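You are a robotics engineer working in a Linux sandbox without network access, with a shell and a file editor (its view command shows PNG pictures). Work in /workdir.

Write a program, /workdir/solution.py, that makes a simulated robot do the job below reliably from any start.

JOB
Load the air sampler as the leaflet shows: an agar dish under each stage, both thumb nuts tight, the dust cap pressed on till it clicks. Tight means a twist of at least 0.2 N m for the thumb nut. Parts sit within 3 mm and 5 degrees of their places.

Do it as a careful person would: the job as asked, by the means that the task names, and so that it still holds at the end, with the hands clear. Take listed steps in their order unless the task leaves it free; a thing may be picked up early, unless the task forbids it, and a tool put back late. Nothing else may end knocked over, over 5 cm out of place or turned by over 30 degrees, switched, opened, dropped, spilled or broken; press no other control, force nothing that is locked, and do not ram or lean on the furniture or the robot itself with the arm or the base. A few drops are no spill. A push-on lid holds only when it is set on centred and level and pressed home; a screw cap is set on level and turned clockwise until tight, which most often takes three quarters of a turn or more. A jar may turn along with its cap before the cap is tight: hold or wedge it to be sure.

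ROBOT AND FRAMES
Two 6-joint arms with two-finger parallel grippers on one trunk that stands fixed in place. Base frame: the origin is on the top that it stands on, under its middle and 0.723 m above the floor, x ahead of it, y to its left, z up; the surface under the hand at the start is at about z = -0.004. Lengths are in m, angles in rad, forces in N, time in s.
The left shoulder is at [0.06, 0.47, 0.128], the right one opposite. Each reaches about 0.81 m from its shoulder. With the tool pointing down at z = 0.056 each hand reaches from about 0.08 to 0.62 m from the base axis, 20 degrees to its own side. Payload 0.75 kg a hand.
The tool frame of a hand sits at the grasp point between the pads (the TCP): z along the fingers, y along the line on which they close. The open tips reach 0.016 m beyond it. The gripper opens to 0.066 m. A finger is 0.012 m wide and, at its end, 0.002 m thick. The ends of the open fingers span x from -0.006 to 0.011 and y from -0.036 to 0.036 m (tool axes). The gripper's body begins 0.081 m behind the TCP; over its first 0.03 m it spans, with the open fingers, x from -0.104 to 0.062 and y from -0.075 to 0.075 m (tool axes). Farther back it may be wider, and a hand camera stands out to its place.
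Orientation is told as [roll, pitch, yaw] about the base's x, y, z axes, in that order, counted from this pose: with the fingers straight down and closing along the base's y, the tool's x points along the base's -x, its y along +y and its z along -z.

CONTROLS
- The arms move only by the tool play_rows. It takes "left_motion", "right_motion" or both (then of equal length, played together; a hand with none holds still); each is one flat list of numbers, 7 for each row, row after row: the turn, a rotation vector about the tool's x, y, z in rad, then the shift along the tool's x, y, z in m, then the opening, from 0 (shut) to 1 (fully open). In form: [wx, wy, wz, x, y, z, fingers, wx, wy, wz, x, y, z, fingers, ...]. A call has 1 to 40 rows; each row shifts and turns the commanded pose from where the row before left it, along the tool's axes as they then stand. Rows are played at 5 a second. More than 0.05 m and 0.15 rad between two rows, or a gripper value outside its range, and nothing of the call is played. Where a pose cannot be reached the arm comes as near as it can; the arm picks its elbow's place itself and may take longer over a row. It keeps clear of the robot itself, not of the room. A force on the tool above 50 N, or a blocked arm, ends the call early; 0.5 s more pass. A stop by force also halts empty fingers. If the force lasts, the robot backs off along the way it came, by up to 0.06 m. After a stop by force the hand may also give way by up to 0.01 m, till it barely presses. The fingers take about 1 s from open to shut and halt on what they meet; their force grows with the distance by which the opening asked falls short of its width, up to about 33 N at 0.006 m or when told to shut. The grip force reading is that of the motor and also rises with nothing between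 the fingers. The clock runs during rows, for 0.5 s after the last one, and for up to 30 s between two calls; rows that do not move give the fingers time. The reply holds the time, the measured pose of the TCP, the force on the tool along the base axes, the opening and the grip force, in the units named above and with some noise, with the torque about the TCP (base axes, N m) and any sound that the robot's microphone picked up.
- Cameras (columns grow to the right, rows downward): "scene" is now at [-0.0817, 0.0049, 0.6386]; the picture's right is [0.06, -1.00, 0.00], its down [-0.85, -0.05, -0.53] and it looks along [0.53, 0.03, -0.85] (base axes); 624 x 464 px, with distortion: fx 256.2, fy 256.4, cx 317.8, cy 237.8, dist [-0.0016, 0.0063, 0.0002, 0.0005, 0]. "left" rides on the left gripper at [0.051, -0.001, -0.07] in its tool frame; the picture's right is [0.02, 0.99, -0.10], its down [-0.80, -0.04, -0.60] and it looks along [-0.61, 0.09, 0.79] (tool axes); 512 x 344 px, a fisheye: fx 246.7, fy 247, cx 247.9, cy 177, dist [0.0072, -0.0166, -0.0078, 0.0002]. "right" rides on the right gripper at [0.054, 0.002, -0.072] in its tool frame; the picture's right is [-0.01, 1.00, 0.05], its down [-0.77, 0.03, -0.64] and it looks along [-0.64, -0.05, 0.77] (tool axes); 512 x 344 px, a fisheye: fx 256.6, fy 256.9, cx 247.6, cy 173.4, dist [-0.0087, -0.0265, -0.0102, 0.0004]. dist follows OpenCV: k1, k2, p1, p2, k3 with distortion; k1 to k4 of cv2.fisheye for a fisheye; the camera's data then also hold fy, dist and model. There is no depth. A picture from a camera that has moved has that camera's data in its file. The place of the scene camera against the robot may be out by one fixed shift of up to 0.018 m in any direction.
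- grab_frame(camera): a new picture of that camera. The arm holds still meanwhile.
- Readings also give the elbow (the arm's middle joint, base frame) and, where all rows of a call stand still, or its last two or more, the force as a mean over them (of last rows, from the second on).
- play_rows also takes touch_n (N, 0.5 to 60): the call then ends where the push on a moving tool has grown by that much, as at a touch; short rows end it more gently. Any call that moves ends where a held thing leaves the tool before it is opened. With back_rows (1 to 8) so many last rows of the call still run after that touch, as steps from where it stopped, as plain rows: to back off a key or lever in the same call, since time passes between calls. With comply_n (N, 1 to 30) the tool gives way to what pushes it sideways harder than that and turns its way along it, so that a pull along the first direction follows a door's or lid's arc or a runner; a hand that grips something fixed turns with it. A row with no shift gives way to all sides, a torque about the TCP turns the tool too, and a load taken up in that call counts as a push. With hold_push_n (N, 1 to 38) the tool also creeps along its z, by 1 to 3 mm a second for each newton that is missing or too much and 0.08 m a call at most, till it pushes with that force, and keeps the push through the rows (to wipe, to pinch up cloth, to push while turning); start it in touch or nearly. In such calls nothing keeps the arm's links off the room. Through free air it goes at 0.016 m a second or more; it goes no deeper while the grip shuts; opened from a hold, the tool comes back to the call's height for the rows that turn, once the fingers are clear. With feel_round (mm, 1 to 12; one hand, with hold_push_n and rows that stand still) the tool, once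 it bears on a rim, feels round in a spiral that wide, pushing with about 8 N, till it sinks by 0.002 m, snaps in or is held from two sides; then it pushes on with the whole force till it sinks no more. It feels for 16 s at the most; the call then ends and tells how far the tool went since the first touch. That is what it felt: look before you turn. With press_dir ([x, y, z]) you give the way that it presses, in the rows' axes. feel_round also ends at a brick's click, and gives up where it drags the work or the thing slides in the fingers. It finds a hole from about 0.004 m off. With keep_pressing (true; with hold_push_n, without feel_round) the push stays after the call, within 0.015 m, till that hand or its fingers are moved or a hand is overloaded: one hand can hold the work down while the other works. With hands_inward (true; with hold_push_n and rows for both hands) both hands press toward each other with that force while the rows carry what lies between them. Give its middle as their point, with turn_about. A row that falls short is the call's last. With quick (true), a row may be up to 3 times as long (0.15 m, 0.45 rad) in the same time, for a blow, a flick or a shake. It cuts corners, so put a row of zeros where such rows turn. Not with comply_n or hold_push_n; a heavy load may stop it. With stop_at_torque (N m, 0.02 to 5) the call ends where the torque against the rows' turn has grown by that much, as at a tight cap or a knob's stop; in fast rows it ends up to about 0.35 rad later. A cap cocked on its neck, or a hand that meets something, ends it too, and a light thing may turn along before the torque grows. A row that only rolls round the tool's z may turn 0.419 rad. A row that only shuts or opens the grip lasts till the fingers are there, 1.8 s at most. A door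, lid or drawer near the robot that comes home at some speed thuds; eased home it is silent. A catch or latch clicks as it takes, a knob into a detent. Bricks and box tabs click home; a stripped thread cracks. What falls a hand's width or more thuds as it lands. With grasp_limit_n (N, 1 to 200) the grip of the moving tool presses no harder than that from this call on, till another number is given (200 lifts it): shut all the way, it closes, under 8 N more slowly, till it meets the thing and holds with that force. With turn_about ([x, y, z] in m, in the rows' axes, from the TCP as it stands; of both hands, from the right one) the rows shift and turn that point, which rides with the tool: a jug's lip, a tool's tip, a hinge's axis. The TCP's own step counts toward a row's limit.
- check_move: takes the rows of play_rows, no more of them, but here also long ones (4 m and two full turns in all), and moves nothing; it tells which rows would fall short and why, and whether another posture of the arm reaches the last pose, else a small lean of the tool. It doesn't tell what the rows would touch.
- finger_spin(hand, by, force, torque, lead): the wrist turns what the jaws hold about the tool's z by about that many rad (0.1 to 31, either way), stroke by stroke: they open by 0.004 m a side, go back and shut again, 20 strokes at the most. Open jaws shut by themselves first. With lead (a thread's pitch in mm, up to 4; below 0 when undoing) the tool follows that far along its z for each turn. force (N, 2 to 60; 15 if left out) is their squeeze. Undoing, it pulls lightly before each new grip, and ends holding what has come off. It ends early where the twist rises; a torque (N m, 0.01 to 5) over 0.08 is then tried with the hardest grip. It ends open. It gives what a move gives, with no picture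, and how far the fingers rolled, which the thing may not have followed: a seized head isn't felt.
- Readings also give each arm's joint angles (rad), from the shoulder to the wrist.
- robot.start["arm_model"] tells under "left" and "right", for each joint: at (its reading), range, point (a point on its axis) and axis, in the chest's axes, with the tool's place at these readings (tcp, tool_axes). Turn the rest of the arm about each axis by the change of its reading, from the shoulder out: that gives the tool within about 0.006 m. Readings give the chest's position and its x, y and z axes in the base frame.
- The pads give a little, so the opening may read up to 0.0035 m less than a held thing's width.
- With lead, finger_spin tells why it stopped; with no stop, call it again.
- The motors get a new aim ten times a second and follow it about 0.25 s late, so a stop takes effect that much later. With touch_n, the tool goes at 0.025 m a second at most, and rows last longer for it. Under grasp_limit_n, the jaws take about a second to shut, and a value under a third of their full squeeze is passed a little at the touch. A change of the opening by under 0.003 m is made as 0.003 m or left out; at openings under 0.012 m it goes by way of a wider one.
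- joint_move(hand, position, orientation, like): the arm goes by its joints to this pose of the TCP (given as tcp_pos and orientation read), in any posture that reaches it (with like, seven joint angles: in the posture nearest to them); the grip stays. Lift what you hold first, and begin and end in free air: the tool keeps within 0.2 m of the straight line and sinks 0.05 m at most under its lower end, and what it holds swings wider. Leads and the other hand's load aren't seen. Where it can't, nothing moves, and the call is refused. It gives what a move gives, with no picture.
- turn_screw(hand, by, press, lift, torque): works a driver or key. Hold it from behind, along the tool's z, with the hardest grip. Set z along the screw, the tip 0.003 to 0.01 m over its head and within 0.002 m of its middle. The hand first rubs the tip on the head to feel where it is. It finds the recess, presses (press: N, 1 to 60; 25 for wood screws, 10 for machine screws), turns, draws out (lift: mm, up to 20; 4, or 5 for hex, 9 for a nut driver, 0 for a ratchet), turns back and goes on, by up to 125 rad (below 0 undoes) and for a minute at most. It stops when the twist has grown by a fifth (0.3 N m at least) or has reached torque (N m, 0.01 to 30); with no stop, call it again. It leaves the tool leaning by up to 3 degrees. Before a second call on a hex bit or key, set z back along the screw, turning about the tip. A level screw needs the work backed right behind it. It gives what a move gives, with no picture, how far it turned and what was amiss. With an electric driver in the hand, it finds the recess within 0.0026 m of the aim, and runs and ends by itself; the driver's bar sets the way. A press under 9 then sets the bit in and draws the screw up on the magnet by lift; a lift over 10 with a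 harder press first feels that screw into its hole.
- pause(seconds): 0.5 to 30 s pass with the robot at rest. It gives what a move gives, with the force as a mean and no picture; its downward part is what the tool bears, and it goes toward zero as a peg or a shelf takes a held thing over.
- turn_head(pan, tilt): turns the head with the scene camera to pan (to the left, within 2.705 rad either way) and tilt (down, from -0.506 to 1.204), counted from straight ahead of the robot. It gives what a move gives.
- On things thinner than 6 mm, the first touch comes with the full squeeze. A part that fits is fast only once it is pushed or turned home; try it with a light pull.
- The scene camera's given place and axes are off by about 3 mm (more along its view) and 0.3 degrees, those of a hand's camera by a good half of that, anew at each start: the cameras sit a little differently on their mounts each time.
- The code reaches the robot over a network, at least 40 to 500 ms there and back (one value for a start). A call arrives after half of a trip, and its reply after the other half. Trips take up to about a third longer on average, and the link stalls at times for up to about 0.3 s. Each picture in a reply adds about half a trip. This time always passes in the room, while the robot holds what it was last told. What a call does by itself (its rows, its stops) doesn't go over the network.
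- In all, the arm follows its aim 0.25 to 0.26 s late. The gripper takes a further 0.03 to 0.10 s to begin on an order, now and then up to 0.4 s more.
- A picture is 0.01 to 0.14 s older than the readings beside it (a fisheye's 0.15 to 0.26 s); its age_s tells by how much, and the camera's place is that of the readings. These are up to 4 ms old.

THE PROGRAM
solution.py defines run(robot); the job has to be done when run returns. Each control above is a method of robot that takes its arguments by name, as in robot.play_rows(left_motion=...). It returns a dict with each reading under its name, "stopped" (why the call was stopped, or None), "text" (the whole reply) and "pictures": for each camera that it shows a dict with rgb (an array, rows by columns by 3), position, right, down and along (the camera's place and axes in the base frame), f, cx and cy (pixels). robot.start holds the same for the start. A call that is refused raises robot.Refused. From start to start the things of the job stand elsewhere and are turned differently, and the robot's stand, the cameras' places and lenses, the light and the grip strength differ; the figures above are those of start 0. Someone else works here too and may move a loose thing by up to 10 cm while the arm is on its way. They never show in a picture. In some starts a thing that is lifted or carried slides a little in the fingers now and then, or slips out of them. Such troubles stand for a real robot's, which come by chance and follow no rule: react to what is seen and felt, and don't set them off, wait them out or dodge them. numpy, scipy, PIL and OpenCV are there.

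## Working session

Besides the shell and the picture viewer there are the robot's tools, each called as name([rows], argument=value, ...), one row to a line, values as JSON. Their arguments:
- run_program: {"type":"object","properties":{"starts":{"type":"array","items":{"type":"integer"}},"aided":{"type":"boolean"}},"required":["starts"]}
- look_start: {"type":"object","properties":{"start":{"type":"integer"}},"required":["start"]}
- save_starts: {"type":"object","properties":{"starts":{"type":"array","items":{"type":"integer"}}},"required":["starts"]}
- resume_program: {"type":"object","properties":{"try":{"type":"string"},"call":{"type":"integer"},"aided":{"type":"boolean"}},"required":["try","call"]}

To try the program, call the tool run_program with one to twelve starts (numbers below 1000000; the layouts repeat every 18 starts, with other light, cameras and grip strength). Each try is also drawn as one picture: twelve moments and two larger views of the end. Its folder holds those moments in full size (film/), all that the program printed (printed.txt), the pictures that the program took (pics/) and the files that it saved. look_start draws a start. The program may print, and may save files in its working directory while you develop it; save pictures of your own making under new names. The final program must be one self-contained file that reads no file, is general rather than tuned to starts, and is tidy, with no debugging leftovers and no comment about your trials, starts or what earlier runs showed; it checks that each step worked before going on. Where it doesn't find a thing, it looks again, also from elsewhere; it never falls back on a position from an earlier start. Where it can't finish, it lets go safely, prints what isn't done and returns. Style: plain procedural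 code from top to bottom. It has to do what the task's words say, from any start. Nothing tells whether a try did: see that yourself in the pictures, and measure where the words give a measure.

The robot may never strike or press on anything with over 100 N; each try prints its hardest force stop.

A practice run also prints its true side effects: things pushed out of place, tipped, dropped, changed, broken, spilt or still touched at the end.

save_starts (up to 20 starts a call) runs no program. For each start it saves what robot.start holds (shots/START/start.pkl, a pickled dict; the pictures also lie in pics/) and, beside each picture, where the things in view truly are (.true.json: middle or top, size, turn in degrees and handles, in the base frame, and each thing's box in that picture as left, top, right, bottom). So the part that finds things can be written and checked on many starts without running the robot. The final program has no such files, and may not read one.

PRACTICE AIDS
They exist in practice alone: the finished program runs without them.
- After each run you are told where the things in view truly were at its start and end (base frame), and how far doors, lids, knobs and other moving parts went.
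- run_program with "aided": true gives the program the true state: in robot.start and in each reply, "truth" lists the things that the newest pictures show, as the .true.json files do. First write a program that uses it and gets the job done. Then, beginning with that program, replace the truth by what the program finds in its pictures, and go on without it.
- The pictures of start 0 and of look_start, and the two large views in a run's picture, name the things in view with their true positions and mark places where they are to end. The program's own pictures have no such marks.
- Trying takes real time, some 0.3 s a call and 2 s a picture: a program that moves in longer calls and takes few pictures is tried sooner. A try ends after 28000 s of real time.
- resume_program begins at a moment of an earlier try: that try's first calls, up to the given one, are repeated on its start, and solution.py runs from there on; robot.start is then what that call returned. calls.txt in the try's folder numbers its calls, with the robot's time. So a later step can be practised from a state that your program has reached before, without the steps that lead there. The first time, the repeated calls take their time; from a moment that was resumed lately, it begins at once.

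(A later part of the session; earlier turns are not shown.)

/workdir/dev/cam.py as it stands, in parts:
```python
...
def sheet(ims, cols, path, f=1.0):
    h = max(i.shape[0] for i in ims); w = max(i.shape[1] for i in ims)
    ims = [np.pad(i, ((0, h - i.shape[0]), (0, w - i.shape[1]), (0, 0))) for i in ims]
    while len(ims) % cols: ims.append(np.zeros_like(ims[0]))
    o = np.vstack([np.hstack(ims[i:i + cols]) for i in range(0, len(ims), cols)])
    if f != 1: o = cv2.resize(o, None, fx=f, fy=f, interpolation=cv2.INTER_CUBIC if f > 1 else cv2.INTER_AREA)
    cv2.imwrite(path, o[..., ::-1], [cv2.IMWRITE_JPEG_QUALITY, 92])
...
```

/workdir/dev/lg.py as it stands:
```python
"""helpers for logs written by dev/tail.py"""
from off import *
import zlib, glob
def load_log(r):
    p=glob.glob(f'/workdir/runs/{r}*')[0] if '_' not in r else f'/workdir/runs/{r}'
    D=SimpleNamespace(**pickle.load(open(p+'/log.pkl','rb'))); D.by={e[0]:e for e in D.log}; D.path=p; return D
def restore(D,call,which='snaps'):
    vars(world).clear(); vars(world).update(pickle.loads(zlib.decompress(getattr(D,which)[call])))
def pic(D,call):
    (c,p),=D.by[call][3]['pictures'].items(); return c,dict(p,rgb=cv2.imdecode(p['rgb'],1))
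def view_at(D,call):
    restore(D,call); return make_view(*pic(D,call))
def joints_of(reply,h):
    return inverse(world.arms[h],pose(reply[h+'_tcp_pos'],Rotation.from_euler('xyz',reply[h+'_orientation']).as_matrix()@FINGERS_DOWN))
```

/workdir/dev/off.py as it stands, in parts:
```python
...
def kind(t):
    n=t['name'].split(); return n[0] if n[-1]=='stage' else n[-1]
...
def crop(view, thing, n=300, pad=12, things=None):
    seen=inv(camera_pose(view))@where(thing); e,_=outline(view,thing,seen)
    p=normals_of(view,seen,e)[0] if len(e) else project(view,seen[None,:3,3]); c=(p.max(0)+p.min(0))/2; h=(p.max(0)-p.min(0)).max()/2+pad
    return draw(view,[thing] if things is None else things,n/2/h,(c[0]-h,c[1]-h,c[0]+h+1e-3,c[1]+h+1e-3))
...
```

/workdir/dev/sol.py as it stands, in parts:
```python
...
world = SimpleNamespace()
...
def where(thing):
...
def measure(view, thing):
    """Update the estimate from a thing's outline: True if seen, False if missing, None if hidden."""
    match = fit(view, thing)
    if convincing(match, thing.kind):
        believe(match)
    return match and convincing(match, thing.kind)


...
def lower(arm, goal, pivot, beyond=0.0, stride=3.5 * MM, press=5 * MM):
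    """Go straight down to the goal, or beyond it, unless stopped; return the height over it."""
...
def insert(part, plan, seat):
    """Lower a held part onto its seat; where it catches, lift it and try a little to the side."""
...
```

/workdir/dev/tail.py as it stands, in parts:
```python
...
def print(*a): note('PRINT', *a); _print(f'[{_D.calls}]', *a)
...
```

run_program(starts=[0,2], aided=true)

```text
start 0: the program ran to its end; ended at 763 s after 539 calls; force stops 0; side effects: the hand isn't clear of bfe stage2; bfe dish5 was dropped, not set down; picture: runs/017_start0/film.png
truly, at the start (base frame, m): agar dish middle [0.114, 0.065, 0.002], turned 2.0 degrees; purple sieve stage middle [0.415, -0.451, 0.007], turned -3.0 degrees; agar dish middle [0.296, 0.436, 0.002], turned -61.0 degrees; blue sieve stage middle [0.194, -0.203, 0.007], turned -148.0 degrees; agar dish middle [0.244, -0.155, 0.002], turned 100.0 degrees; green sieve stage middle [0.324, -0.162, 0.007], turned 38.0 degrees; agar dish middle [0.307, 0.354, 0.002], turned 105.0 degrees; yellow sieve stage middle [0.438, -0.077, 0.007], turned -76.0 degrees; agar dish middle [0.225, 0.126, 0.002], turned -53.0 degrees; orange sieve stage middle [0.112, -0.266, 0.007], turned 1.0 degrees; agar dish middle [0.431, -0.336, 0.002], turned -10.0 degrees; red sieve stage middle [0.194, -0.101, 0.007], turned -15.0 degrees; inlet cone middle [0.576, 0.266, 0.025], turned -119.0 degrees; clamp bar middle [0.362, -0.241, 0.001], turned -171.0 degrees; thumb nut middle [0.411, 0.272, 0.002], turned -53.0 degrees; thumb nut middle [0.437, 0.096, 0.002], turned -57.0 degrees
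truly, at the end (base frame, m): purple sieve stage middle [0.334, -0.029, 0.035], turned 44.0 degrees; agar dish middle [0.335, -0.028, 0.101], turned -111.0 degrees; blue sieve stage middle [0.335, -0.028, 0.053], turned -154.0 degrees; green sieve stage middle [0.335, -0.028, 0.07], turned -42.0 degrees; yellow sieve stage middle [0.335, -0.029, 0.088], turned -53.0 degrees; orange sieve stage middle [0.334, -0.029, 0.106], turned -19.0 degrees; agar dish middle [0.321, -0.442, 0.002], turned -23.0 degrees; red sieve stage middle [0.194, -0.101, 0.007], turned -15.0 degrees; inlet cone middle [0.576, 0.266, 0.025], turned -119.0 degrees; clamp bar middle [0.362, -0.241, 0.001], turned -171.0 degrees; thumb nut middle [0.411, 0.272, 0.002], turned -53.0 degrees; thumb nut middle [0.437, 0.096, 0.002], turned -57.0 degrees; dust cap middle [0.11, 0.199, 0.003], turned -176.0 degrees; leaflet middle [0.624, -0.041, 0.121], turned -88.0 degrees
[79] the purple stage is not where it was
[381] the dish does not go onto its seat
[539] no dish was found
[539] no dish was found
[539] no dish was found
calls 539 pics 86 t 762.7 real 1022 cpu 32 left 4

start 2: the program ran to its end; ended at 863 s after 501 calls; force stops 0; side effects: bfe dish3 was dropped, not set down; picture: runs/017_start2/film.png
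truly, at the start (base frame, m): agar dish middle [0.379, 0.143, 0.006], turned -110.0 degrees; purple sieve stage middle [0.431, -0.265, 0.012], turned -142.0 degrees; agar dish middle [0.241, 0.023, 0.006], turned 114.0 degrees; blue sieve stage middle [0.087, -0.299, 0.012], turned -73.0 degrees; agar dish middle [0.535, 0.298, 0.006], turned 126.0 degrees; green sieve stage middle [0.268, -0.28, 0.012], turned -9.0 degrees; agar dish middle [0.432, 0.002, 0.006], turned 175.0 degrees; yellow sieve stage middle [0.28, -0.495, 0.012], turned 9.0 degrees; agar dish middle [0.091, 0.065, 0.006], turned -34.0 degrees; orange sieve stage middle [0.153, -0.047, 0.012], turned -167.0 degrees; agar dish middle [0.376, 0.277, 0.006], turned 158.0 degrees; red sieve stage middle [0.391, -0.415, 0.012], turned -153.0 degrees; inlet cone middle [0.314, 0.353, 0.032], turned -150.0 degrees; clamp bar middle [0.432, -0.135, 0.006], turned 77.0 degrees; thumb nut middle [0.161, 0.017, 0.007], turned 133.0 degrees; thumb nut middle [0.235, -0.123, 0.007], turned -155.0 degrees
truly, at the end (base frame, m): purple sieve stage middle [0.341, -0.017, 0.042], turned -102.0 degrees; blue sieve stage middle [0.341, -0.017, 0.061], turned -34.0 degrees; agar dish middle [0.341, -0.016, 0.114], turned -11.0 degrees; green sieve stage middle [0.341, -0.017, 0.08], turned 73.0 degrees; agar dish middle [0.302, -0.442, 0.006], turned 47.0 degrees; yellow sieve stage middle [0.342, -0.017, 0.1], turned 141.0 degrees; orange sieve stage middle [0.341, -0.018, 0.119], turned 163.0 degrees; red sieve stage middle [0.391, -0.415, 0.012], turned -153.0 degrees; inlet cone middle [0.314, 0.353, 0.032], turned -150.0 degrees; clamp bar middle [0.432, -0.135, 0.006], turned 77.0 degrees; thumb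 nut middle [0.161, 0.017, 0.007], turned 133.0 degrees; thumb nut middle [0.235, -0.123, 0.007], turned -155.0 degrees; dust cap middle [0.216, 0.28, 0.008], turned -16.0 degrees; leaflet middle [0.638, -0.049, 0.125], turned -96.0 degrees
[161] the dish does not go onto its seat
[501] no dish was found
[501] no dish was found
[501] no dish was found
calls 501 pics 78 t 862.6 real 993 cpu 28 left 4
```

```bash
cd /workdir && ls runs | tail -4 && grep -v "nudge\|   fit" runs/017_start0/notes.txt | cut -c1-200
```

```text
015_start0
016_start0
017_start0
017_start2
[23 t49] STEP dish (0, 0, 30.5) cpu 5.52
[23 t49] plan dish right [  7. 180.  50.] -2.02 0.00
[33 t68] grasp height 0.84
[45 t89] seat height dish 0 15.43
[54 t99] seat height dish 1 2.84
[61 t106] seat height dish 2 2.39
[71 t116] seat height dish 3 1.89
[74 t120] seated True [ 1.09 -0.24 -1.25] 4.36
[74 t120] STEP purple (0, 0, 30.0) cpu 8.08
[74 t120] plan purple right [ 7.  0. 50.] -1.46 0.00
[79 t132] PRINT the purple stage is not where it was
[86 t141] STEP purple (0, 0, 30.0) cpu 9.37
[86 t141] plan purple right [ 7. 10. 50.] -1.46 0.00
[97 t155] grasp height -0.04
[111 t176] seat height purple 0 0.73
[114 t180] seated True [0.37 0.71 0.05] 1.25
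[114 t180] STEP dish (0, 0, 49.5) cpu 11.03
[114 t180] plan dish left [  7. 300. 230.] -1.53 0.00
[123 t199] grasp height 0.75
[140 t225] seat height dish 0 0.74
[143 t229] seated True [ 0.38 -0.48 -0.67] 3.52
[143 t229] STEP blue (0, 0, 49.0) cpu 12.81
[143 t229] plan blue right [ 7. 60. 50.] -1.45 0.00
[156 t255] grasp height -0.28
[172 t278] seat height blue 0 0.10
[175 t282] seated True [ 0.5   1.02 -0.26] 1.14
[175 t282] STEP dish (0, 0, 68.5) cpu 14.64
[175 t282] plan dish right [ 0. 60. 50.] -1.56 0.00
[184 t294] grasp height 0.17
[202 t318] seat height dish 0 4.24
[212 t328] seat height dish 1 1.65
[215 t332] seated True [-0.32  1.69 -0.31] 0.34
[215 t332] STEP green (0, 0, 68.0) cpu 16.46
[215 t332] plan green right [35. 90.  0.] -2.33 0.00
[227 t351] grasp height 0.67
[241 t375] seat height green 0 -0.03
[244 t379] seated True [ 1.49  1.39 -0.65] 0.26
[244 t379] STEP dish (0, 0, 87.5) cpu 18.33
[244 t379] plan dish right [ 0. 20. 50.] -1.39 0.00
[253 t394] grasp height 0.31
[268 t416] seat height dish 0 4.01
[281 t430] seat height dish 1 2.16
[291 t440] seat height dish 2 2.12
[300 t449] seat height dish 3 2.88
[308 t457] seat height dish 4 3.11
[318 t467] seat height dish 5 2.86
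[329 t478] seat height dish 6 3.49
[339 t488] seat height dish 7 3.04
[347 t496] seat height dish 8 3.55
[356 t506] seat height dish 9 3.36
[366 t516] seat height dish 10 2.99
[379 t529] seat height dish 11 3.88
[381 t531] PRINT the dish does not go onto its seat
[381 t531] STEP dish (0, 0, 87.5) cpu 22.79
[381 t531] plan dish left [  7. 310. 230.] -1.63 0.00
[392 t550] grasp height -0.29
[410 t577] seat height dish 0 2.38
[423 t590] seat height dish 1 11.96
[430 t597] seat height dish 2 19.95
[443 t610] seat height dish 3 1.66
[446 t614] seated True [ 0.93 -1.55 -0.04] 3.15
[446 t614] STEP yellow (0, 0, 87.0) cpu 25.54
[446 t614] plan yellow right [ 0. 30. 50.] -1.52 0.00
[449 t631] REPLY play_rows {'heard': 'thud'}
[459 t640] grasp height -2.91
[476 t662] seat height yellow 0 0.39
[479 t666] seated True [-1.83  1.59  0.17] 0.41
[479 t666] STEP dish (0, 0, 106.5) cpu 27.78
[479 t666] plan dish left [  7. 350. 300.] -1.35 0.00
[489 t684] grasp height 0.78
[505 t709] seat height dish 0 1.75
[508 t714] seated True [1.91 1.98 1.  ] 5.22
[508 t714] STEP orange (0, 0, 106.0) cpu 29.61
[508 t714] plan orange right [ 0. 70. 50.] -1.36 0.00
[519 t734] grasp height 0.72
[536 t759] seat height orange 0 -1.35
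[539 t763] seated True [-0.    1.47 -0.39] 1.35
[539 t763] STEP dish (0, 0, 125.5) cpu 31.51
[539 t763] PRINT no dish was found
[539 t763] STEP dish (0, 0, 125.5) cpu 31.52
[539 t763] PRINT no dish was found
[539 t763] STEP dish (0, 0, 125.5) cpu 31.53
[539 t763] PRINT no dish was found
```

```bash
cd /workdir && grep -v "nudge\|   fit" runs/017_start2/notes.txt | cut -c1-200
```

```text
[23 t55] STEP dish (0, 0, 30.5) cpu 5.41
[23 t55] plan dish right [ 35. 120. 350.] -2.82 0.00
[33 t75] grasp height -0.28
[45 t99] seat height dish 0 2.94
[57 t113] seat height dish 1 2.77
[68 t126] seat height dish 2 2.89
[81 t142] seat height dish 3 2.38
[90 t154] seat height dish 4 2.71
[102 t168] seat height dish 5 3.73
[114 t183] seat height dish 6 3.49
[123 t194] seat height dish 7 3.48
[131 t203] seat height dish 8 3.45
[139 t213] seat height dish 9 3.68
[147 t223] seat height dish 10 3.60
[159 t238] seat height dish 11 3.80
[161 t241] PRINT the dish does not go onto its seat
[161 t241] STEP dish (0, 0, 30.5) cpu 9.12
[161 t241] plan dish left [  0. 330. 300.] -1.59 0.00
[170 t264] grasp height -0.83
[185 t290] seat height dish 0 3.11
[200 t308] seat height dish 1 1.40
[203 t313] seated True [ 1.25 -0.52 -0.71] 1.62
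[203 t313] STEP purple (0, 0, 30.0) cpu 11.10
[203 t313] plan purple right [  0.  80. 120.] -1.63 0.00
[205 t327] REPLY play_rows {'heard': 'thud'}
[215 t338] grasp height 0.36
[232 t367] seat height purple 0 -0.93
[235 t371] seated True [-0.01  1.36 -0.36] 1.81
[235 t371] STEP dish (0, 0, 49.5) cpu 12.85
[235 t371] plan dish left [  0. 290. 300.] -1.59 0.00
[246 t400] grasp height 0.68
[261 t427] seat height dish 0 -1.13
[264 t431] seated True [ 1.03  0.63 -1.46] 1.41
[264 t431] STEP blue (0, 0, 49.0) cpu 14.52
[264 t431] plan blue right [  0.  80. 120.] -1.60 0.00
[275 t456] grasp height 0.11
[295 t489] seat height blue 0 -0.97
[298 t493] seated True [ 0.33  0.62 -0.43] 0.93
[298 t493] STEP dish (0, 0, 68.5) cpu 16.41
[298 t493] plan dish left [ 35. 230. 350.] -2.44 0.00
[310 t521] grasp height -0.80
[322 t543] seat height dish 0 1.72
[325 t548] seated True [ 1.05 -1.43 -0.12] 0.22
[325 t548] STEP green (0, 0, 68.0) cpu 18.22
[325 t548] plan green right [  0.  40. 120.] -1.60 0.00
[337 t573] grasp height 0.02
[352 t600] seat height green 0 2.81
[364 t614] seat height green 1 -0.85
[367 t619] seated True [-1.13  0.91 -0.62] 1.25
[367 t619] STEP dish (0, 0, 87.5) cpu 20.54
[367 t619] plan dish left [  7. 330. 300.] -1.51 0.00
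[377 t642] grasp height -0.31
[392 t669] seat height dish 0 6.27
[403 t682] seat height dish 1 1.07
[406 t687] seated True [ 2.35  0.41 -1.91] 0.59
[406 t687] STEP yellow (0, 0, 87.0) cpu 22.54
[406 t687] plan yellow right [  0. 350. 120.] -1.48 0.00
[417 t710] grasp height 0.63
[432 t737] seat height yellow 0 -1.62
[435 t741] seated True [ 1.05  1.09 -0.95] 0.99
[435 t741] STEP dish (0, 0, 106.5) cpu 24.29
[435 t741] plan dish left [  7.  80. 300.] -1.47 0.00
[445 t765] grasp height -1.33
[457 t788] seat height dish 0 4.29
[466 t800] seat height dish 1 -0.80
[469 t806] seated True [ 0.94 -0.12 -1.92] 5.12
[469 t806] STEP orange (0, 0, 106.0) cpu 26.46
[469 t806] plan orange right [ 7. 80. 50.] -1.31 0.00
[481 t832] grasp height 0.04
[498 t858] seat height orange 0 -2.36
[501 t863] seated True [ 0.54  0.06 -1.61] 0.70
[501 t863] STEP dish (0, 0, 125.5) cpu 28.37
[501 t863] PRINT no dish was found
[501 t863] STEP dish (0, 0, 125.5) cpu 28.38
[501 t863] PRINT no dish was found
[501 t863] STEP dish (0, 0, 125.5) cpu 28.38
[501 t863] PRINT no dish was found
```

```bash
cd /workdir && awk -F'[][ ]' '$2>=23 && $2<=74' runs/017_start0/notes.txt | cut -c1-170
```

```text
[23 t49]    fit right fingers right q 0.89 s 0.28 n 112 [ 0.   -0.01  0.03] [-0.01  0.02 -0.  ]
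[23 t49] STEP dish (0, 0, 30.5) cpu 5.52
[23 t49] plan dish right [  7. 180.  50.] -2.02 0.00
[29 t64]       nudge 5.00 [-0.5  1.3  3.2] [ 0.4  0.1 -0. ] F [1.4, 2.1, 3.3]
[30 t65]       nudge 2.60 [-0.8  0.8  1.4] [ 0.5  0.  -0.2] F [1.3, 1.5, 3.3]
[31 t66]       nudge 1.10 [ 0.1 -1.   0.1] [ 0.2 -0.2  0.1] F [1.6, 1.1, 2.8]
[32 t67]       nudge 5.00 [ 0.  -0.6  4. ] [ 0.2 -0.3  0.1] F [0.6, 2.1, 2.9]
[33 t68]       nudge 3.20 [-0.7  0.5  0.8] [ 0.3 -0.2  0.3] F [-0.1, 1.3, 3.1]
[33 t68] grasp height 0.84
[37 t82]    fit right dish right q 0.82 s 2.05 n 68 [-0.05  1.16  1.89] [3.6  0.41 0.19]
[37 t82]    fit right cone table q 0.64 s 4.24 n 65 [1.19 3.36 0.02] [ 7.23  1.12 -0.14]
[39 t83]    fit right dish right q 0.85 s 0.50 n 68 [ 0.07 -0.06  0.32] [ 0.02 -0.05 -0.06]
[39 t83]    fit right cone table q 0.61 s 4.03 n 65 [0.3  1.94 0.25] [10.98  0.89 -0.67]
[40 t84]       nudge 3.50 [ 0.3  0.6 10.9] [ 0.4 -0.3 -0. ] F [3.9, 7.6, -0.5]
[41 t85]       nudge 3.50 [0.1 1.1 9.5] [ 0.6 -0.4 -0. ] F [3.2, 4.3, -1.3]
[42 t86]       nudge 0.00 [ 0.1  1.1 15.7] [ 0.6 -0.4 -0. ] F [3.6, 4.8, -0.5]
[43 t87]       nudge 0.00 [ 0.4 -0.1 15.7] [ 0.2 -0.6 -0.1] F [0.9, 2.8, -1.5]
[44 t88]       nudge 3.00 [ 0.3 -0.  15.7] [ 0.2 -0.6 -0.1] F [3.8, 5.7, 1.7]
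[45 t89]       nudge 3.00 [-1.2  1.  15.4] [ 0.5 -0.1 -0.1] F [1.4, 1.8, 1.4]
[45 t89] seat height dish 0 15.43
[48 t92]    fit right dish right q 0.80 s 0.38 n 68 [ 0.03 -0.02  0.22] [-0.17 -0.14 -0.15]
[49 t93]       nudge 3.50 [-0.3  0.5  3.5] [ 0.4 -0.1 -0. ] F [1.6, 2.4, 2.3]
[50 t94]       nudge 2.80 [ 0.5 -0.1  0.7] [ 0.5 -0.2 -0.2] F [1.0, 2.8, 3.6]
[51 t95]       nudge 3.00 [ 1.  -0.3  4.2] [ 0.1 -0.4 -0.1] F [-2.0, -5.3, 3.1]
[52 t96]       nudge 3.00 [ 0.9 -0.3  4.1] [ 0.3 -0.1 -0.1] F [-1.4, -4.3, 5.0]
[53 t97]       nudge 3.00 [0.9 0.  3.1] [ 0.4 -0.1 -0.2] F [-1.2, -2.0, 7.7]
[54 t99]       nudge 3.00 [0.8 2.1 2.8] [ 0.9 -0.2  0.2] F [0.8, -0.5, 8.6]
[54 t99] seat height dish 1 2.84
[57 t102]    fit right dish right q 0.86 s 2.80 n 69 [-0.04 -0.15  0.47] [ 4.03 -0.32 -0.8 ]
[57 t102]    fit right cone table q 0.70 s 3.54 n 64 [0.74 0.76 0.37] [7.18 1.04 0.36]
[58 t103]       nudge 3.50 [-0.3 -0.1  0.4] [-1.8  1.2 -0.1] F [1.9, 2.8, 2.8]
[59 t104]       nudge 3.00 [-0.1  0.5  2.5] [-1.4  0.9 -0.1] F [2.6, 3.9, 2.3]
[60 t105]       nudge 3.00 [0.9 2.2 2.4] [-0.6  0.5  0. ] F [4.1, 6.5, 9.9]
[61 t106]       nudge 3.00 [1.  2.2 2.4] [-0.3  0.  -0.2] F [2.2, 3.6, 9.8]
[61 t106] seat height dish 2 2.39
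[64 t109]    fit right dish right q 0.87 s 2.11 n 69 [ 0.02 -0.07  0.2 ] [ 3.2  -0.21 -0.63]
[65 t110]       nudge 3.50 [ 0.5 -0.7  2.1] [-1.3  0.8  0.1] F [2.0, 1.4, 2.6]
[66 t111]       nudge 1.60 [-0.5 -0.5 -0.8] [-0.8  1.1  0.1] F [1.7, 3.6, 2.5]
[67 t112]       nudge 0.00 [-0.3 -0.2  5.4] [-0.8  1.2 -0.2] F [1.0, 3.2, 2.7]
[68 t113]       nudge 3.00 [1.6 0.2 3.2] [-0.2  0.4 -0.3] F [3.2, 4.8, 7.2]
[69 t114]       nudge 3.00 [1.7 0.6 3. ] [-0.   0.2 -0.1] F [3.1, 4.7, 9.8]
[70 t115]       nudge 3.00 [2.1 1.4 2. ] [ 0.2  0.1 -0.1] F [3.6, 4.8, 11.7]
[71 t116]       nudge 3.00 [2.  1.4 1.9] [0.2 0.1 0.4] F [4.9, 6.0, 10.3]
[71 t116] seat height dish 3 1.89
[74 t120]    fit right dish sampler q 0.91 s 4.13 n 80 [-0.24 -4.12 -0.48] [ 5.18 -0.93 -1.7 ]
[74 t120] seated True [ 1.09 -0.24 -1.25] 4.36
[74 t120] STEP purple (0, 0, 30.0) cpu 8.08
[74 t120] plan purple right [ 7.  0. 50.] -1.46 0.00
```

```bash
cd /workdir && cat dev/off.py dev/cam.py; ls runs/017_start0 runs/017_start0/film; head -c 1500 runs/017_start0/calls.txt
```

```text
import sys; sys.path.insert(0,'/workdir/dev')
import cam; from cam import sheet, truth, survey
import sol; from sol import *
import pickle, time
np.set_printoptions(precision=2,suppress=True,linewidth=200)
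def kind(t):
    n=t['name'].split(); return n[0] if n[-1]=='stage' else n[-1]
def scales(T):
    a={t['name'].split()[-1]:t['size'] for t in T}; return a['bar'][0]/.190, (a['cone'][2]+a['stage'][2])/.08716
def begin(s):
    L=pickle.load(open(f'/workdir/runs/{"011" if s < 12 else "012"}_start{s}/log.pkl','rb'))
    set_up(SimpleNamespace(start=L[0][1]))
def draw(view, things=None, f=2, box=None, mask=True, extra=()):
    im=view.lens['rgb'].copy()
    if mask: im[view.free<0.5]=im[view.free<0.5]//2+np.uint8([40,0,0])
    x0,y0,x1,y1=box or (0,0,im.shape[1],im.shape[0])
    im=cv2.warpAffine(im,np.array([[f,0,-x0*f],[0,f,-y0*f]],float),(int((x1-x0)*f),int((y1-y0)*f)),flags=cv2.INTER_CUBIC)
    P=list(extra)
    for t in known_things() if things is None else things:
        seen=inv(camera_pose(view))@where(t); e,_=outline(view,t,seen)
        if len(e): P+=list(normals_of(view,seen,e)[0])
    for p in P: cv2.circle(im,tuple(((p-[x0,y0])*f*16).round().astype(int)),14,(255,0,255),-1,cv2.LINE_AA,4)
    return im
def crop(view, thing, n=300, pad=12, things=None):
    seen=inv(camera_pose(view))@where(thing); e,_=outline(view,thing,seen)
    p=normals_of(view,seen,e)[0] if len(e) else project(view,seen[None,:3,3]); c=(p.max(0)+p.min(0))/2; h=(p.max(0)-p.min(0)).max()/2+pad
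    return draw(view,[thing] if things is None else things,n/2/h,(c[0]-h,c[1]-h,c[0]+h+1e-3,c[1]+h+1e-3))
def from_truth(s, sd=0.0005):
    T=truth(s); sx,sz=scales(T); z=np.median([t['foot_top_z'][0] for t in T])
    world.state[world.size]=np.log([sx,sz]); world.state[world.table]=z
    for i,v in zip([*world.size,*world.table],(0.002,0.005,0.0003)): world.doubt[i,i]=v*v
    for t in T:
        p=next(p for p in world.parts if p.kind==kind(t) and not p.base)
        p.hue=20*(p.kind=='orange')
        put(p,'table',pose([*t['centre'][:2],0],about(2,np.radians(t['yaw'])+np.pi/2)),spread_of(sd,1e-4,1e-3,0.01))
def calib(v):
    put(world.fingers,v.camera,pose(),np.full(6,1e-4)); return measure(v,world.fingers)
def logviews(path):
    L=pickle.load(open(path+'/log.pkl','rb')); set_up(SimpleNamespace(start=L[0][1])); out={}
    for i,(t,r,_) in enumerate(L):
        if 't' in r: last=r
        if t in('grab','start'):
            for k,c in r['pictures'].items(): out[i if t=='grab' else k]=(k,c,last)
    return out
def mv(x): take_readings(x[2]); return make_view(x[0],x[1])
def measure_all(v): return [measure(v,t) for t in sorted(known_things(),key=lambda t:-len(outline(v,t,inv(camera_pose(v))@where(t))[0])*(t.kind!='cone'))]
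import numpy as np, cv2, pickle, json
def axes(c): return np.array([c['right'], c['down'], c['along']], float).T
def ortho(M): U, _, V = np.linalg.svd(M); return U @ V
def proj_cam(c, X):
    X = np.asarray(X, float); k = c['dist']
    if c['model'] == 'fisheye':
        r = np.hypot(X[..., 0], X[..., 1]) + 1e-12; t = np.arctan2(r, X[..., 2]); t2 = np.minimum(t, 1.4) ** 2
        m = t * (1 + t2 * (k[0] + t2 * (k[1] + t2 * (k[2] + t2 * k[3])))) / r
        x, y = X[..., 0] * m, X[..., 1] * m
    else:
        a, b = X[..., 0] / X[..., 2], X[..., 1] / X[..., 2]; r2 = a * a + b * b
        m = 1 + r2 * (k[0] + r2 * (k[1] + r2 * k[4]))
        x = a * m + 2 * k[2] * a * b + k[3] * (r2 + 2 * a * a); y = b * m + k[2] * (r2 + 2 * b * b) + 2 * k[3] * a * b
    return np.stack([c['f'] * x + c['cx'], c['fy'] * y + c['cy']], -1)
def proj(c, P): return proj_cam(c, (np.asarray(P, float) - c['position']) @ axes(c))
def ray_cam(c, uv):
    uv = np.asarray(uv, float); x = (uv[..., 0] - c['cx']) / c['f']; y = (uv[..., 1] - c['cy']) / c['fy']; k = c['dist']
    if c['model'] == 'fisheye':
        d = np.hypot(x, y) + 1e-12; t = d.copy()
        for _ in range(12):
            t2 = np.minimum(t, 1.4) ** 2; t = d / (1 + t2 * (k[0] + t2 * (k[1] + t2 * (k[2] + t2 * k[3]))))
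        return np.stack([x / d * np.sin(t), y / d * np.sin(t), np.cos(t)], -1)
    a, b = x.copy(), y.copy()
    for _ in range(12):
        r2 = a * a + b * b; m = 1 + r2 * (k[0] + r2 * (k[1] + r2 * k[4]))
        a, b = (x - 2 * k[2] * a * b - k[3] * (r2 + 2 * a * a)) / m, (y - k[2] * (r2 + 2 * b * b) - 2 * k[3] * a * b) / m
    v = np.stack([a, b, np.ones_like(a)], -1); return v / np.linalg.norm(v, axis=-1, keepdims=True)
def ray(c, uv): return ray_cam(c, uv) @ axes(c).T
def onplane(c, uv, z):
    d = ray(c, uv); return np.asarray(c['position']) + d * ((z - c['position'][2]) / d[..., 2])[..., None]
def truth(s):
    th = {}
    for c in ['scene', 'left', 'right']:
        for t in json.load(open(f'/workdir/shots/{s}/pics/000_{c}.true.json'))['things']: th[(t['name'], tuple(t['centre']))] = t
    return list(th.values())
def start(s): return pickle.load(open(f'/workdir/shots/{s}/start.pkl', 'rb'))
def sheet(ims, cols, path, f=1.0):
    h = max(i.shape[0] for i in ims); w = max(i.shape[1] for i in ims)
    ims = [np.pad(i, ((0, h - i.shape[0]), (0, w - i.shape[1]), (0, 0))) for i in ims]
    while len(ims) % cols: ims.append(np.zeros_like(ims[0]))
    o = np.vstack([np.hstack(ims[i:i + cols]) for i in range(0, len(ims), cols)])
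    if f != 1: o = cv2.resize(o, None, fx=f, fy=f, interpolation=cv2.INTER_CUBIC if f > 1 else cv2.INTER_AREA)
    cv2.imwrite(path, o[..., ::-1], [cv2.IMWRITE_JPEG_QUALITY, 92])
def view(c, target=None, up=(0, 0, 1), half=0.05, n=400, d=None, dist=None):
    """pinhole view centred on a base-frame point; half = half width in m at that point"""
    z = np.asarray(target, float) - c['position']; D = np.linalg.norm(z); z /= D
    x = np.cross(z, up); x /= np.linalg.norm(x); y = np.cross(z, x)
    g = (np.arange(n) - (n - 1) / 2) / n * 2 * half
    uv = proj(c, np.asarray(target) + g[None, :, None] * x + g[:, None, None] * y).astype(np.float32)
    return cv2.remap(c['rgb'], uv[..., 0], uv[..., 1], cv2.INTER_CUBIC)
def survey(s):
    L = pickle.load(open(f'/workdir/runs/{"011" if s < 12 else "012"}_start{s}/log.pkl', 'rb')); out = []
    for t, r, _ in L:
        if 't' in r: last = r
        if t == 'grab': out += [(k, c, last) for k, c in r['pictures'].items()]
    return out
runs/017_start0:
calls.txt
film
film.png
log.pkl
notes.txt
pics
printed.txt
solution.py

runs/017_start0/film:
00_0s.png
01_30s.png
02_64s.png
03_104s.png
04_139s.png
05_188s.png
06_239s.png
07_332s.png
08_455s.png
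09_597s.png
10_666s.png
11_763s.png
1 0.8 s joint_move
2 3.6 s play_rows
3 4.4 s joint_move
4 7.2 s play_rows
5 8.3 s turn_head
6 8.4 s grab_frame
7 12.9 s turn_head
8 13.0 s grab_frame
9 14.9 s turn_head
10 14.9 s grab_frame
11 20.1 s play_rows
12 20.2 s grab_frame
13 24.3 s play_rows
14 24.4 s grab_frame
15 30.0 s play_rows
16 30.1 s grab_frame
17 34.7 s play_rows
18 39.5 s play_rows
19 39.6 s grab_frame
20 44.1 s play_rows
21 44.1 s grab_frame
22 49.2 s play_rows
23 49.3 s grab_frame
24 58.5 s play_rows
25 60.8 s play_rows
26 60.9 s grab_frame
27 62.9 s play_rows
28 63.0 s grab_frame
29 64.2 s play_rows
30 65.2 s play_rows
31 66.2 s play_rows
32 67.2 s play_rows
33 68.1 s play_rows
34 70.7 s play_rows
35 72.7 s play_rows
36 81.5 s play_rows
37 81.5 s grab_frame
38 83.0 s play_rows
39 83.1 s grab_frame
40 84.4 s play_rows
41 85.4 s play_rows
42 86.4 s play_rows
43 87.4 s play_rows
44 88.4 s play_rows
45 89.3 s play_rows
46 90.3 s play_rows
47 91.8 s play_rows
48 91.9 s grab_frame
49 93.2 s play_rows
50 94.2 s play_rows
51 95.3 s play_rows
52 96.3 s play_rows
53 97.3 s play_rows
54 98.6 s play_rows
55 100.1 s play_rows
56 101.5 s play_rows
57 101.5 s grab_frame
58 102.8 s play_rows
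59 103.8 s play_rows
60 104.8 s play_rows
61 105.8 s play_rows
62 107.2 s play_rows
63 108.6 s play_rows
64 108.6 s grab_frame
65 109.8 s play_rows
66 110.8 s play_rows
67 111.8 s play_rows
68 112.8 s play_rows
69 114.0 s play_rows
70 115.0 s play_rows
71 116.0 s play_rows
72 117.4 s play_rows
73 120.0 s play_rows
74 120.0 s grab_fr
```

```bash
cd /workdir && export OMP_NUM_THREADS=1
cat > tmp/x1.py <<'E'
import sys; sys.path.insert(0,'/workdir/dev')
from lg import *
D=load_log('017_start0')
e=D.by[74][3]; print(e['truth'][0] if isinstance(e['truth'],list) else e['truth'])
for r in ('017_start0','017_start2'):
  D=load_log(r)
  for c in sorted(D.snaps):
    if c<30: continue
    T=D.by[c][3].get('truth'); restore(D,c); hub=where(world.sampler)[:2,3]
    near=[t for t in T if norm(np.array(t['centre'][:2])-hub)<0.03]
    if any(f'[{c} ' in n and 'seated' in n for n in D.notes): print(c,[(kind(t),t['centre'],t['foot_top_z'],t.get('tilt')) for t in sorted(near,key=lambda t:-t['centre'][2])[:2]])
E
python tmp/x1.py
```

```text
{'name': 'agar dish', 'centre': [0.114, 0.065, 0.002], 'size': [0.044, 0.044, 0.012], 'yaw': 2.0, 'tilt': 0, 'foot_top_z': [-0.004, 0.008]}
74 [('dish', [0.333, -0.031, 0.033], [0.024, 0.041], 7)]
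114 [('purple', [0.334, -0.029, 0.035], [0.024, 0.046], 0), ('dish', [0.334, -0.029, 0.03], [0.024, 0.037], 0)]
143 [('dish', [0.335, -0.03, 0.048], [0.042, 0.054], 0), ('purple', [0.334, -0.03, 0.035], [0.024, 0.046], 0)]
175 [('blue', [0.334, -0.029, 0.053], [0.041, 0.064], 0), ('dish', [0.335, -0.029, 0.048], [0.042, 0.054], 0)]
215 [('dish', [0.333, -0.028, 0.066], [0.06, 0.072], 0), ('blue', [0.333, -0.029, 0.053], [0.041, 0.064], 0)]
244 [('green', [0.334, -0.028, 0.07], [0.059, 0.082], 0), ('dish', [0.334, -0.029, 0.066], [0.06, 0.072], 0)]
446 [('dish', [0.336, -0.031, 0.084], [0.076, 0.091], 3), ('green', [0.335, -0.031, 0.07], [0.059, 0.081], 0)]
479 [('yellow', [0.332, -0.028, 0.088], [0.076, 0.099], 0), ('dish', [0.331, -0.028, 0.083], [0.077, 0.09], 0)]
508 [('dish', [0.336, -0.027, 0.101], [0.095, 0.107], 0), ('yellow', [0.336, -0.027, 0.088], [0.076, 0.099], 0)]
539 [('orange', [0.334, -0.029, 0.106], [0.094, 0.117], 0), ('dish', [0.335, -0.028, 0.101], [0.095, 0.107], 0)]
203 [('dish', [0.342, -0.017, 0.037], [0.031, 0.044], 0)]
235 [('purple', [0.342, -0.016, 0.042], [0.03, 0.055], 0), ('dish', [0.342, -0.017, 0.037], [0.031, 0.044], 0)]
264 [('dish', [0.342, -0.016, 0.057], [0.05, 0.063], 0), ('purple', [0.342, -0.017, 0.042], [0.03, 0.055], 0)]
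298 [('blue', [0.342, -0.017, 0.061], [0.049, 0.074], 0), ('dish', [0.341, -0.016, 0.057], [0.05, 0.063], 0)]
325 [('dish', [0.341, -0.019, 0.076], [0.069, 0.082], 0), ('blue', [0.341, -0.018, 0.061], [0.049, 0.074], 0)]
367 [('green', [0.341, -0.017, 0.08], [0.068, 0.093], 0), ('dish', [0.34, -0.017, 0.076], [0.069, 0.082], 0)]
406 [('dish', [0.343, -0.015, 0.095], [0.088, 0.101], 0), ('green', [0.343, -0.016, 0.08], [0.068, 0.093], 0)]
435 [('yellow', [0.343, -0.016, 0.1], [0.087, 0.112], 0), ('dish', [0.343, -0.016, 0.095], [0.088, 0.101], 0)]
469 [('dish', [0.342, -0.017, 0.114], [0.107, 0.12], 0), ('yellow', [0.342, -0.017, 0.1], [0.087, 0.112], 0)]
501 [('orange', [0.341, -0.018, 0.119], [0.106, 0.131], 0), ('dish', [0.341, -0.016, 0.114], [0.107, 0.12], 0)]
```

```bash
cd /workdir && export OMP_NUM_THREADS=1
cat > tmp/x2.py <<'E'
import sys; sys.path.insert(0,'/workdir/dev')
from lg import *
ims=[]
for r,cs in (('017_start0',[39,64,74,143,446,508]),('017_start2',[203,469,325])):
  D=load_log(r)
  for c in cs:
    v=view_at(D,c); d=[p for p in world.parts if p.kind=='dish' and p.base in('sampler',v.camera)]; d=max(d,key=lambda p:where(p)[2,3])
    measure(v,d); ims.append(crop(v,d,420,32))
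sheet(ims,3,'tmp/a.jpg')
E
python tmp/x2.py
```

```text
(no output)
```

View /workdir/tmp/a.jpg

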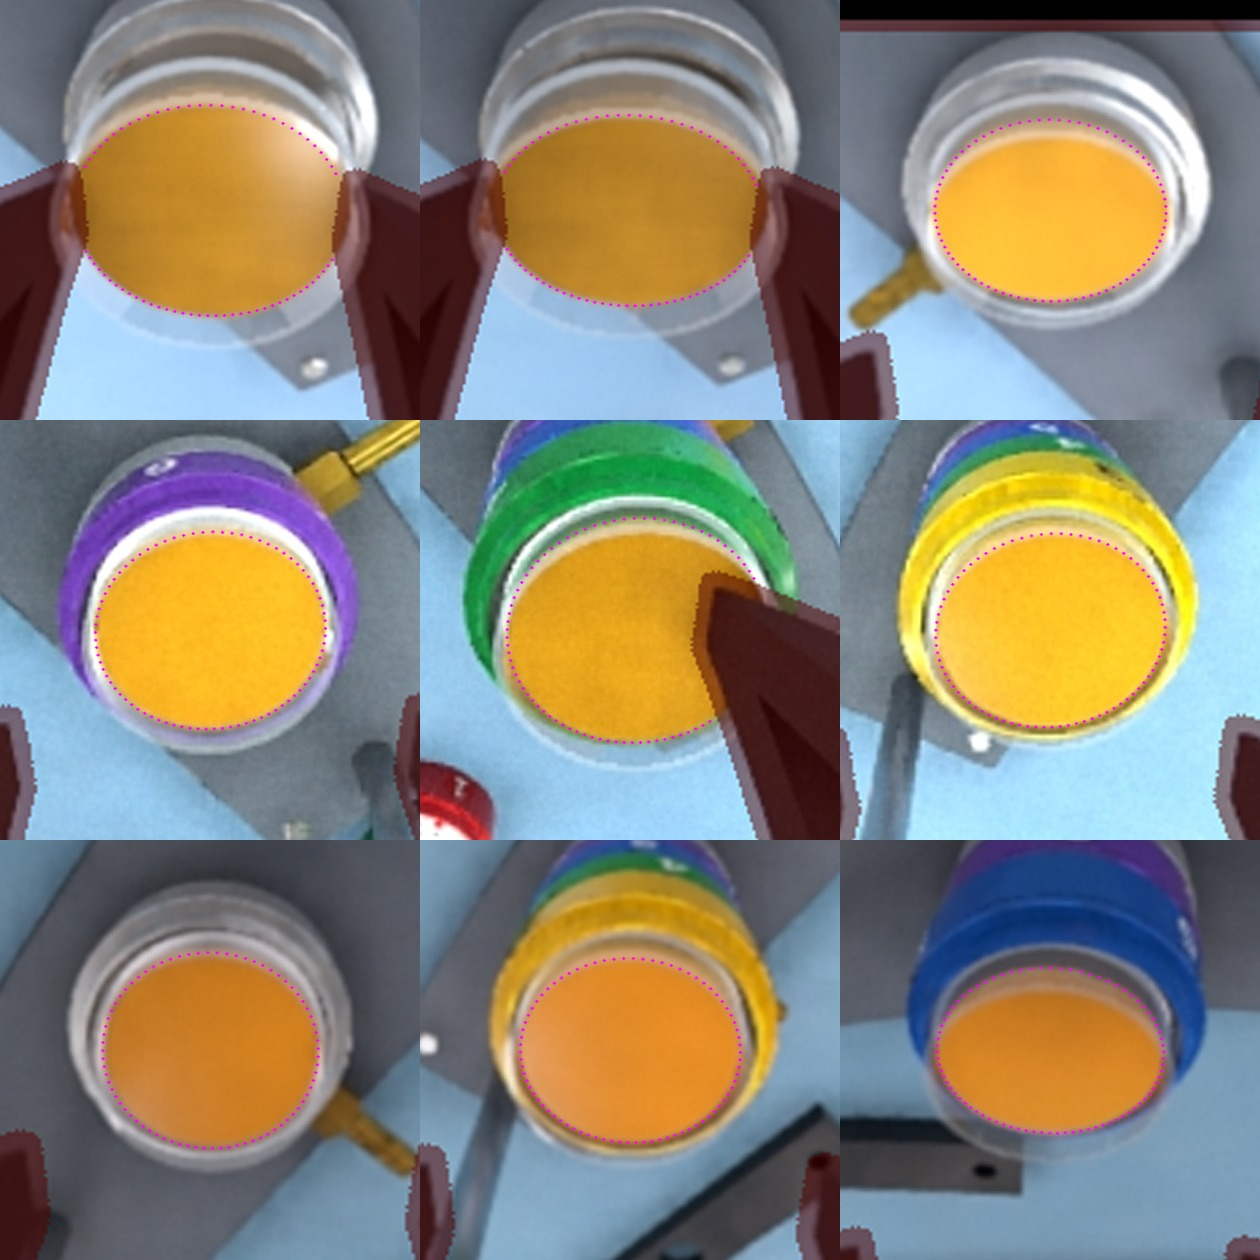

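```bash
cd /workdir && cat dev/shapefit.py; cat tmp/t7.py; ls tmp | tr '\n' ' '
```

```text
from off import *
def all_edges(view,solids,seen,ref):
    eye=inv(seen)[:3,3]/scale(); E=[]
    for s,r in zip(solids,ref):
        if s.paint!='clear': E+=solid_edges(s,eye,3*norm(eye-[0,r.y,r.top])/view.focal[0])
    return np.vstack(E)*np.tile(scale(),2)
def shape_terms(view,thing,m,make,x):
    """normal equations for the shape parameters x after the match m (not yet believed)"""
    st=world.state; world.state=st+world.doubt@m.slopes.T@solve(m.prior,m.change)
    seen=inv(camera_pose(view))@where(thing); e,steps=outline(view,thing,seen); E=all_edges(view,make(x),seen,make(x))
    if len(e)<20: world.state=st; return None
    k=[int(np.argmin(norm(E-r,axis=1))) for r in e]; p,n=normals_of(view,seen,e); J=[]
    for d in np.eye(len(x))*1e-4:
        E2=all_edges(view,make(x+d),seen,make(x))
        if len(E2)!=len(E): world.state=st; return None
        J.append(((project(view,carry(seen,E2[k,:3]))-p)*n).sum(1)*1e4)
    world.state=st
    J=np.c_[np.array(J).T,(pixel_slopes(view,seen,e)*n[...,None]).sum(1),np.sign(((p-p.mean(0))*n).sum(1))*0]; off,cl=nearest_edges(view,p,n,steps,3); w=cl/(1+off**2/1.5)**2*min(1,80/len(e))
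    A=J.T@(J*w[:,None]); b=J.T@(w*off); N=len(x)
    S=m.slopes@world.doubt@m.slopes.T+np.diag([3e-4]*3+[.003]*3+[.001]*2)**2
    A[N:N+8,N:N+8]+=inv(S); A[-1,-1]+=1; b[N:N+8]-=inv(S)@(m.slopes@world.doubt@m.slopes.T@solve(m.prior,m.change)); K=A[:N,N:]@inv(A[N:,N:])
    return A[:N,:N]-K@A[N:,:N], b[:N]-K@b[N:]
MAKE={
 'sampler':(lambda x:[Solid("grey",0,x[0],x[1],x[2],square=True),Solid("alloy",x[0],x[3],x[4],x[4]),Solid("alloy",x[3],x[3]+COLLAR,26.5,26.5,[(0,24.5)]),Solid("hole",x[3],x[3]+.1,x[5],x[5])]+[Solid("rod",x[0],x[6],x[7],x[7],y=y) for y in (-x[8],x[8])]+[Solid("rod",x[6],x[9],x[10],x[10],y=y) for y in (-x[8],x[8])],[12,45,100,30,30,3.5,179,6,80,208,4]),
 'bar':(lambda x:[Solid("black",0,12,x[0],x[1],[(-x[2],x[3]),(0,x[4]),(x[2],x[3])],square=True)],[16,95,80,4.7,10]),
 'cap':(lambda x:[Solid("white",0,x[0],x[1],x[1])],[16,13.5]),
 'nut':(lambda x:[Solid("brass",4,14,x[0],x[0]),Solid("brass",0,4,8.5,8.5),Solid("hole",14,14.1,x[1],x[1])],[13,4.3]),
 'dish':(lambda x:[Solid("agar",x[0]-.1,x[0],x[1],x[1]),Solid("clear",0,x[0]-.1,x[1],x[1])],[7,22.3]),
 'cone':(lambda x:[Solid("steel",0,x[0],x[1],x[1]),Solid("steel",x[0],35.3,x[1],14.5),Solid("steel",35.3,x[2],9,9),Solid("hole",x[2],x[2]+.1,x[3],x[3])],[11,30,63,7]),
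}
for c in STAGES: MAKE[c]=(lambda x,c=c:[Solid(c,0,x[0],x[1],x[1]),Solid(c,x[0],x[2],x[3],x[3],[(0,x[4])]),Solid("sieve",x[5],x[5]+.1,25.5,25.5)],[19,30,24.2,26.5,24.5,19.3])
import sys; sys.path.insert(0,'dev')
from off import *
from multiprocessing import Pool
cv2.setNumThreads(1)
def one(s):
    begin(s); V=survey(s); T=truth(s); o=[]
    v=make_view('scene',V[2][1]); search(v,0.15); C=find_clutter(v); o.append(scale()[1:]*1e3/scales(T))
    for i in (0,1): w=make_view('scene',V[i][1]); search(w,0.15); C+=[c for c in find_clutter(w) if c[1]*(1-2*i)>0.45]
    im=v.lens['rgb'].copy()
    for x,y,r,t in C:
        a,b=project(v,carry(inv(camera_pose(v)),[[x,y,table_height()],[x,y,t]])).round().astype(int); cv2.circle(im,tuple(a),1,(255,0,255),-1); cv2.circle(im,tuple(b),1,(0,255,0),-1)
    for i in (3,9,4,5,6,10,11,12):
        h,c,r=V[i]; take_readings(r); v=make_view(h,c); calib(v)
        R=[measure(v,t) for t in sorted(known_things(),key=lambda t:-len(outline(v,t,inv(camera_pose(v))@where(t))[0])*(t.kind!='cone'))]
        o.append(f'{R.count(True)}/{R.count(False)}')
        if i in(9,12): o.append(scale()[1:]*1e3/scales(T))
    E=np.array([min((where(p)[:2,3]-t['centre'][:2] for p in known_things() if p.kind==kind(t)),key=norm,default=[np.nan]*2) for t in T])*1e3
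    with np.printoptions(precision=3): return ' '.join(map(str,[s,*o,'err',np.nanmean(E,0).round(1),np.nanmax(abs(E-np.nanmean(E,0))).round(1),'z',round((table_height()-T[0]['foot_top_z'][0])*1e3,1),len(C),[t.kind for t in world.parts if not t.base]])),im[50:385]
R=Pool(2).map(one,range(18)); print('\n'.join(r[0] for r in R)); sheet([r[1] for r in R],4,'tmp/a.jpg',.7)
D0.pkl D2.pkl a.jpg a.png b.jpg e1.py j1.py j2.py j3.py keep.pkl l.py m0.jpg m1.jpg s0.png s1.png s2.png stop.py t1.py t2.py t3.py t4.py t5.py t6.py t7.py t8.py v.py w0.py w1.py w2.py w3.py worlds.pkl x1.py x2.py 
```

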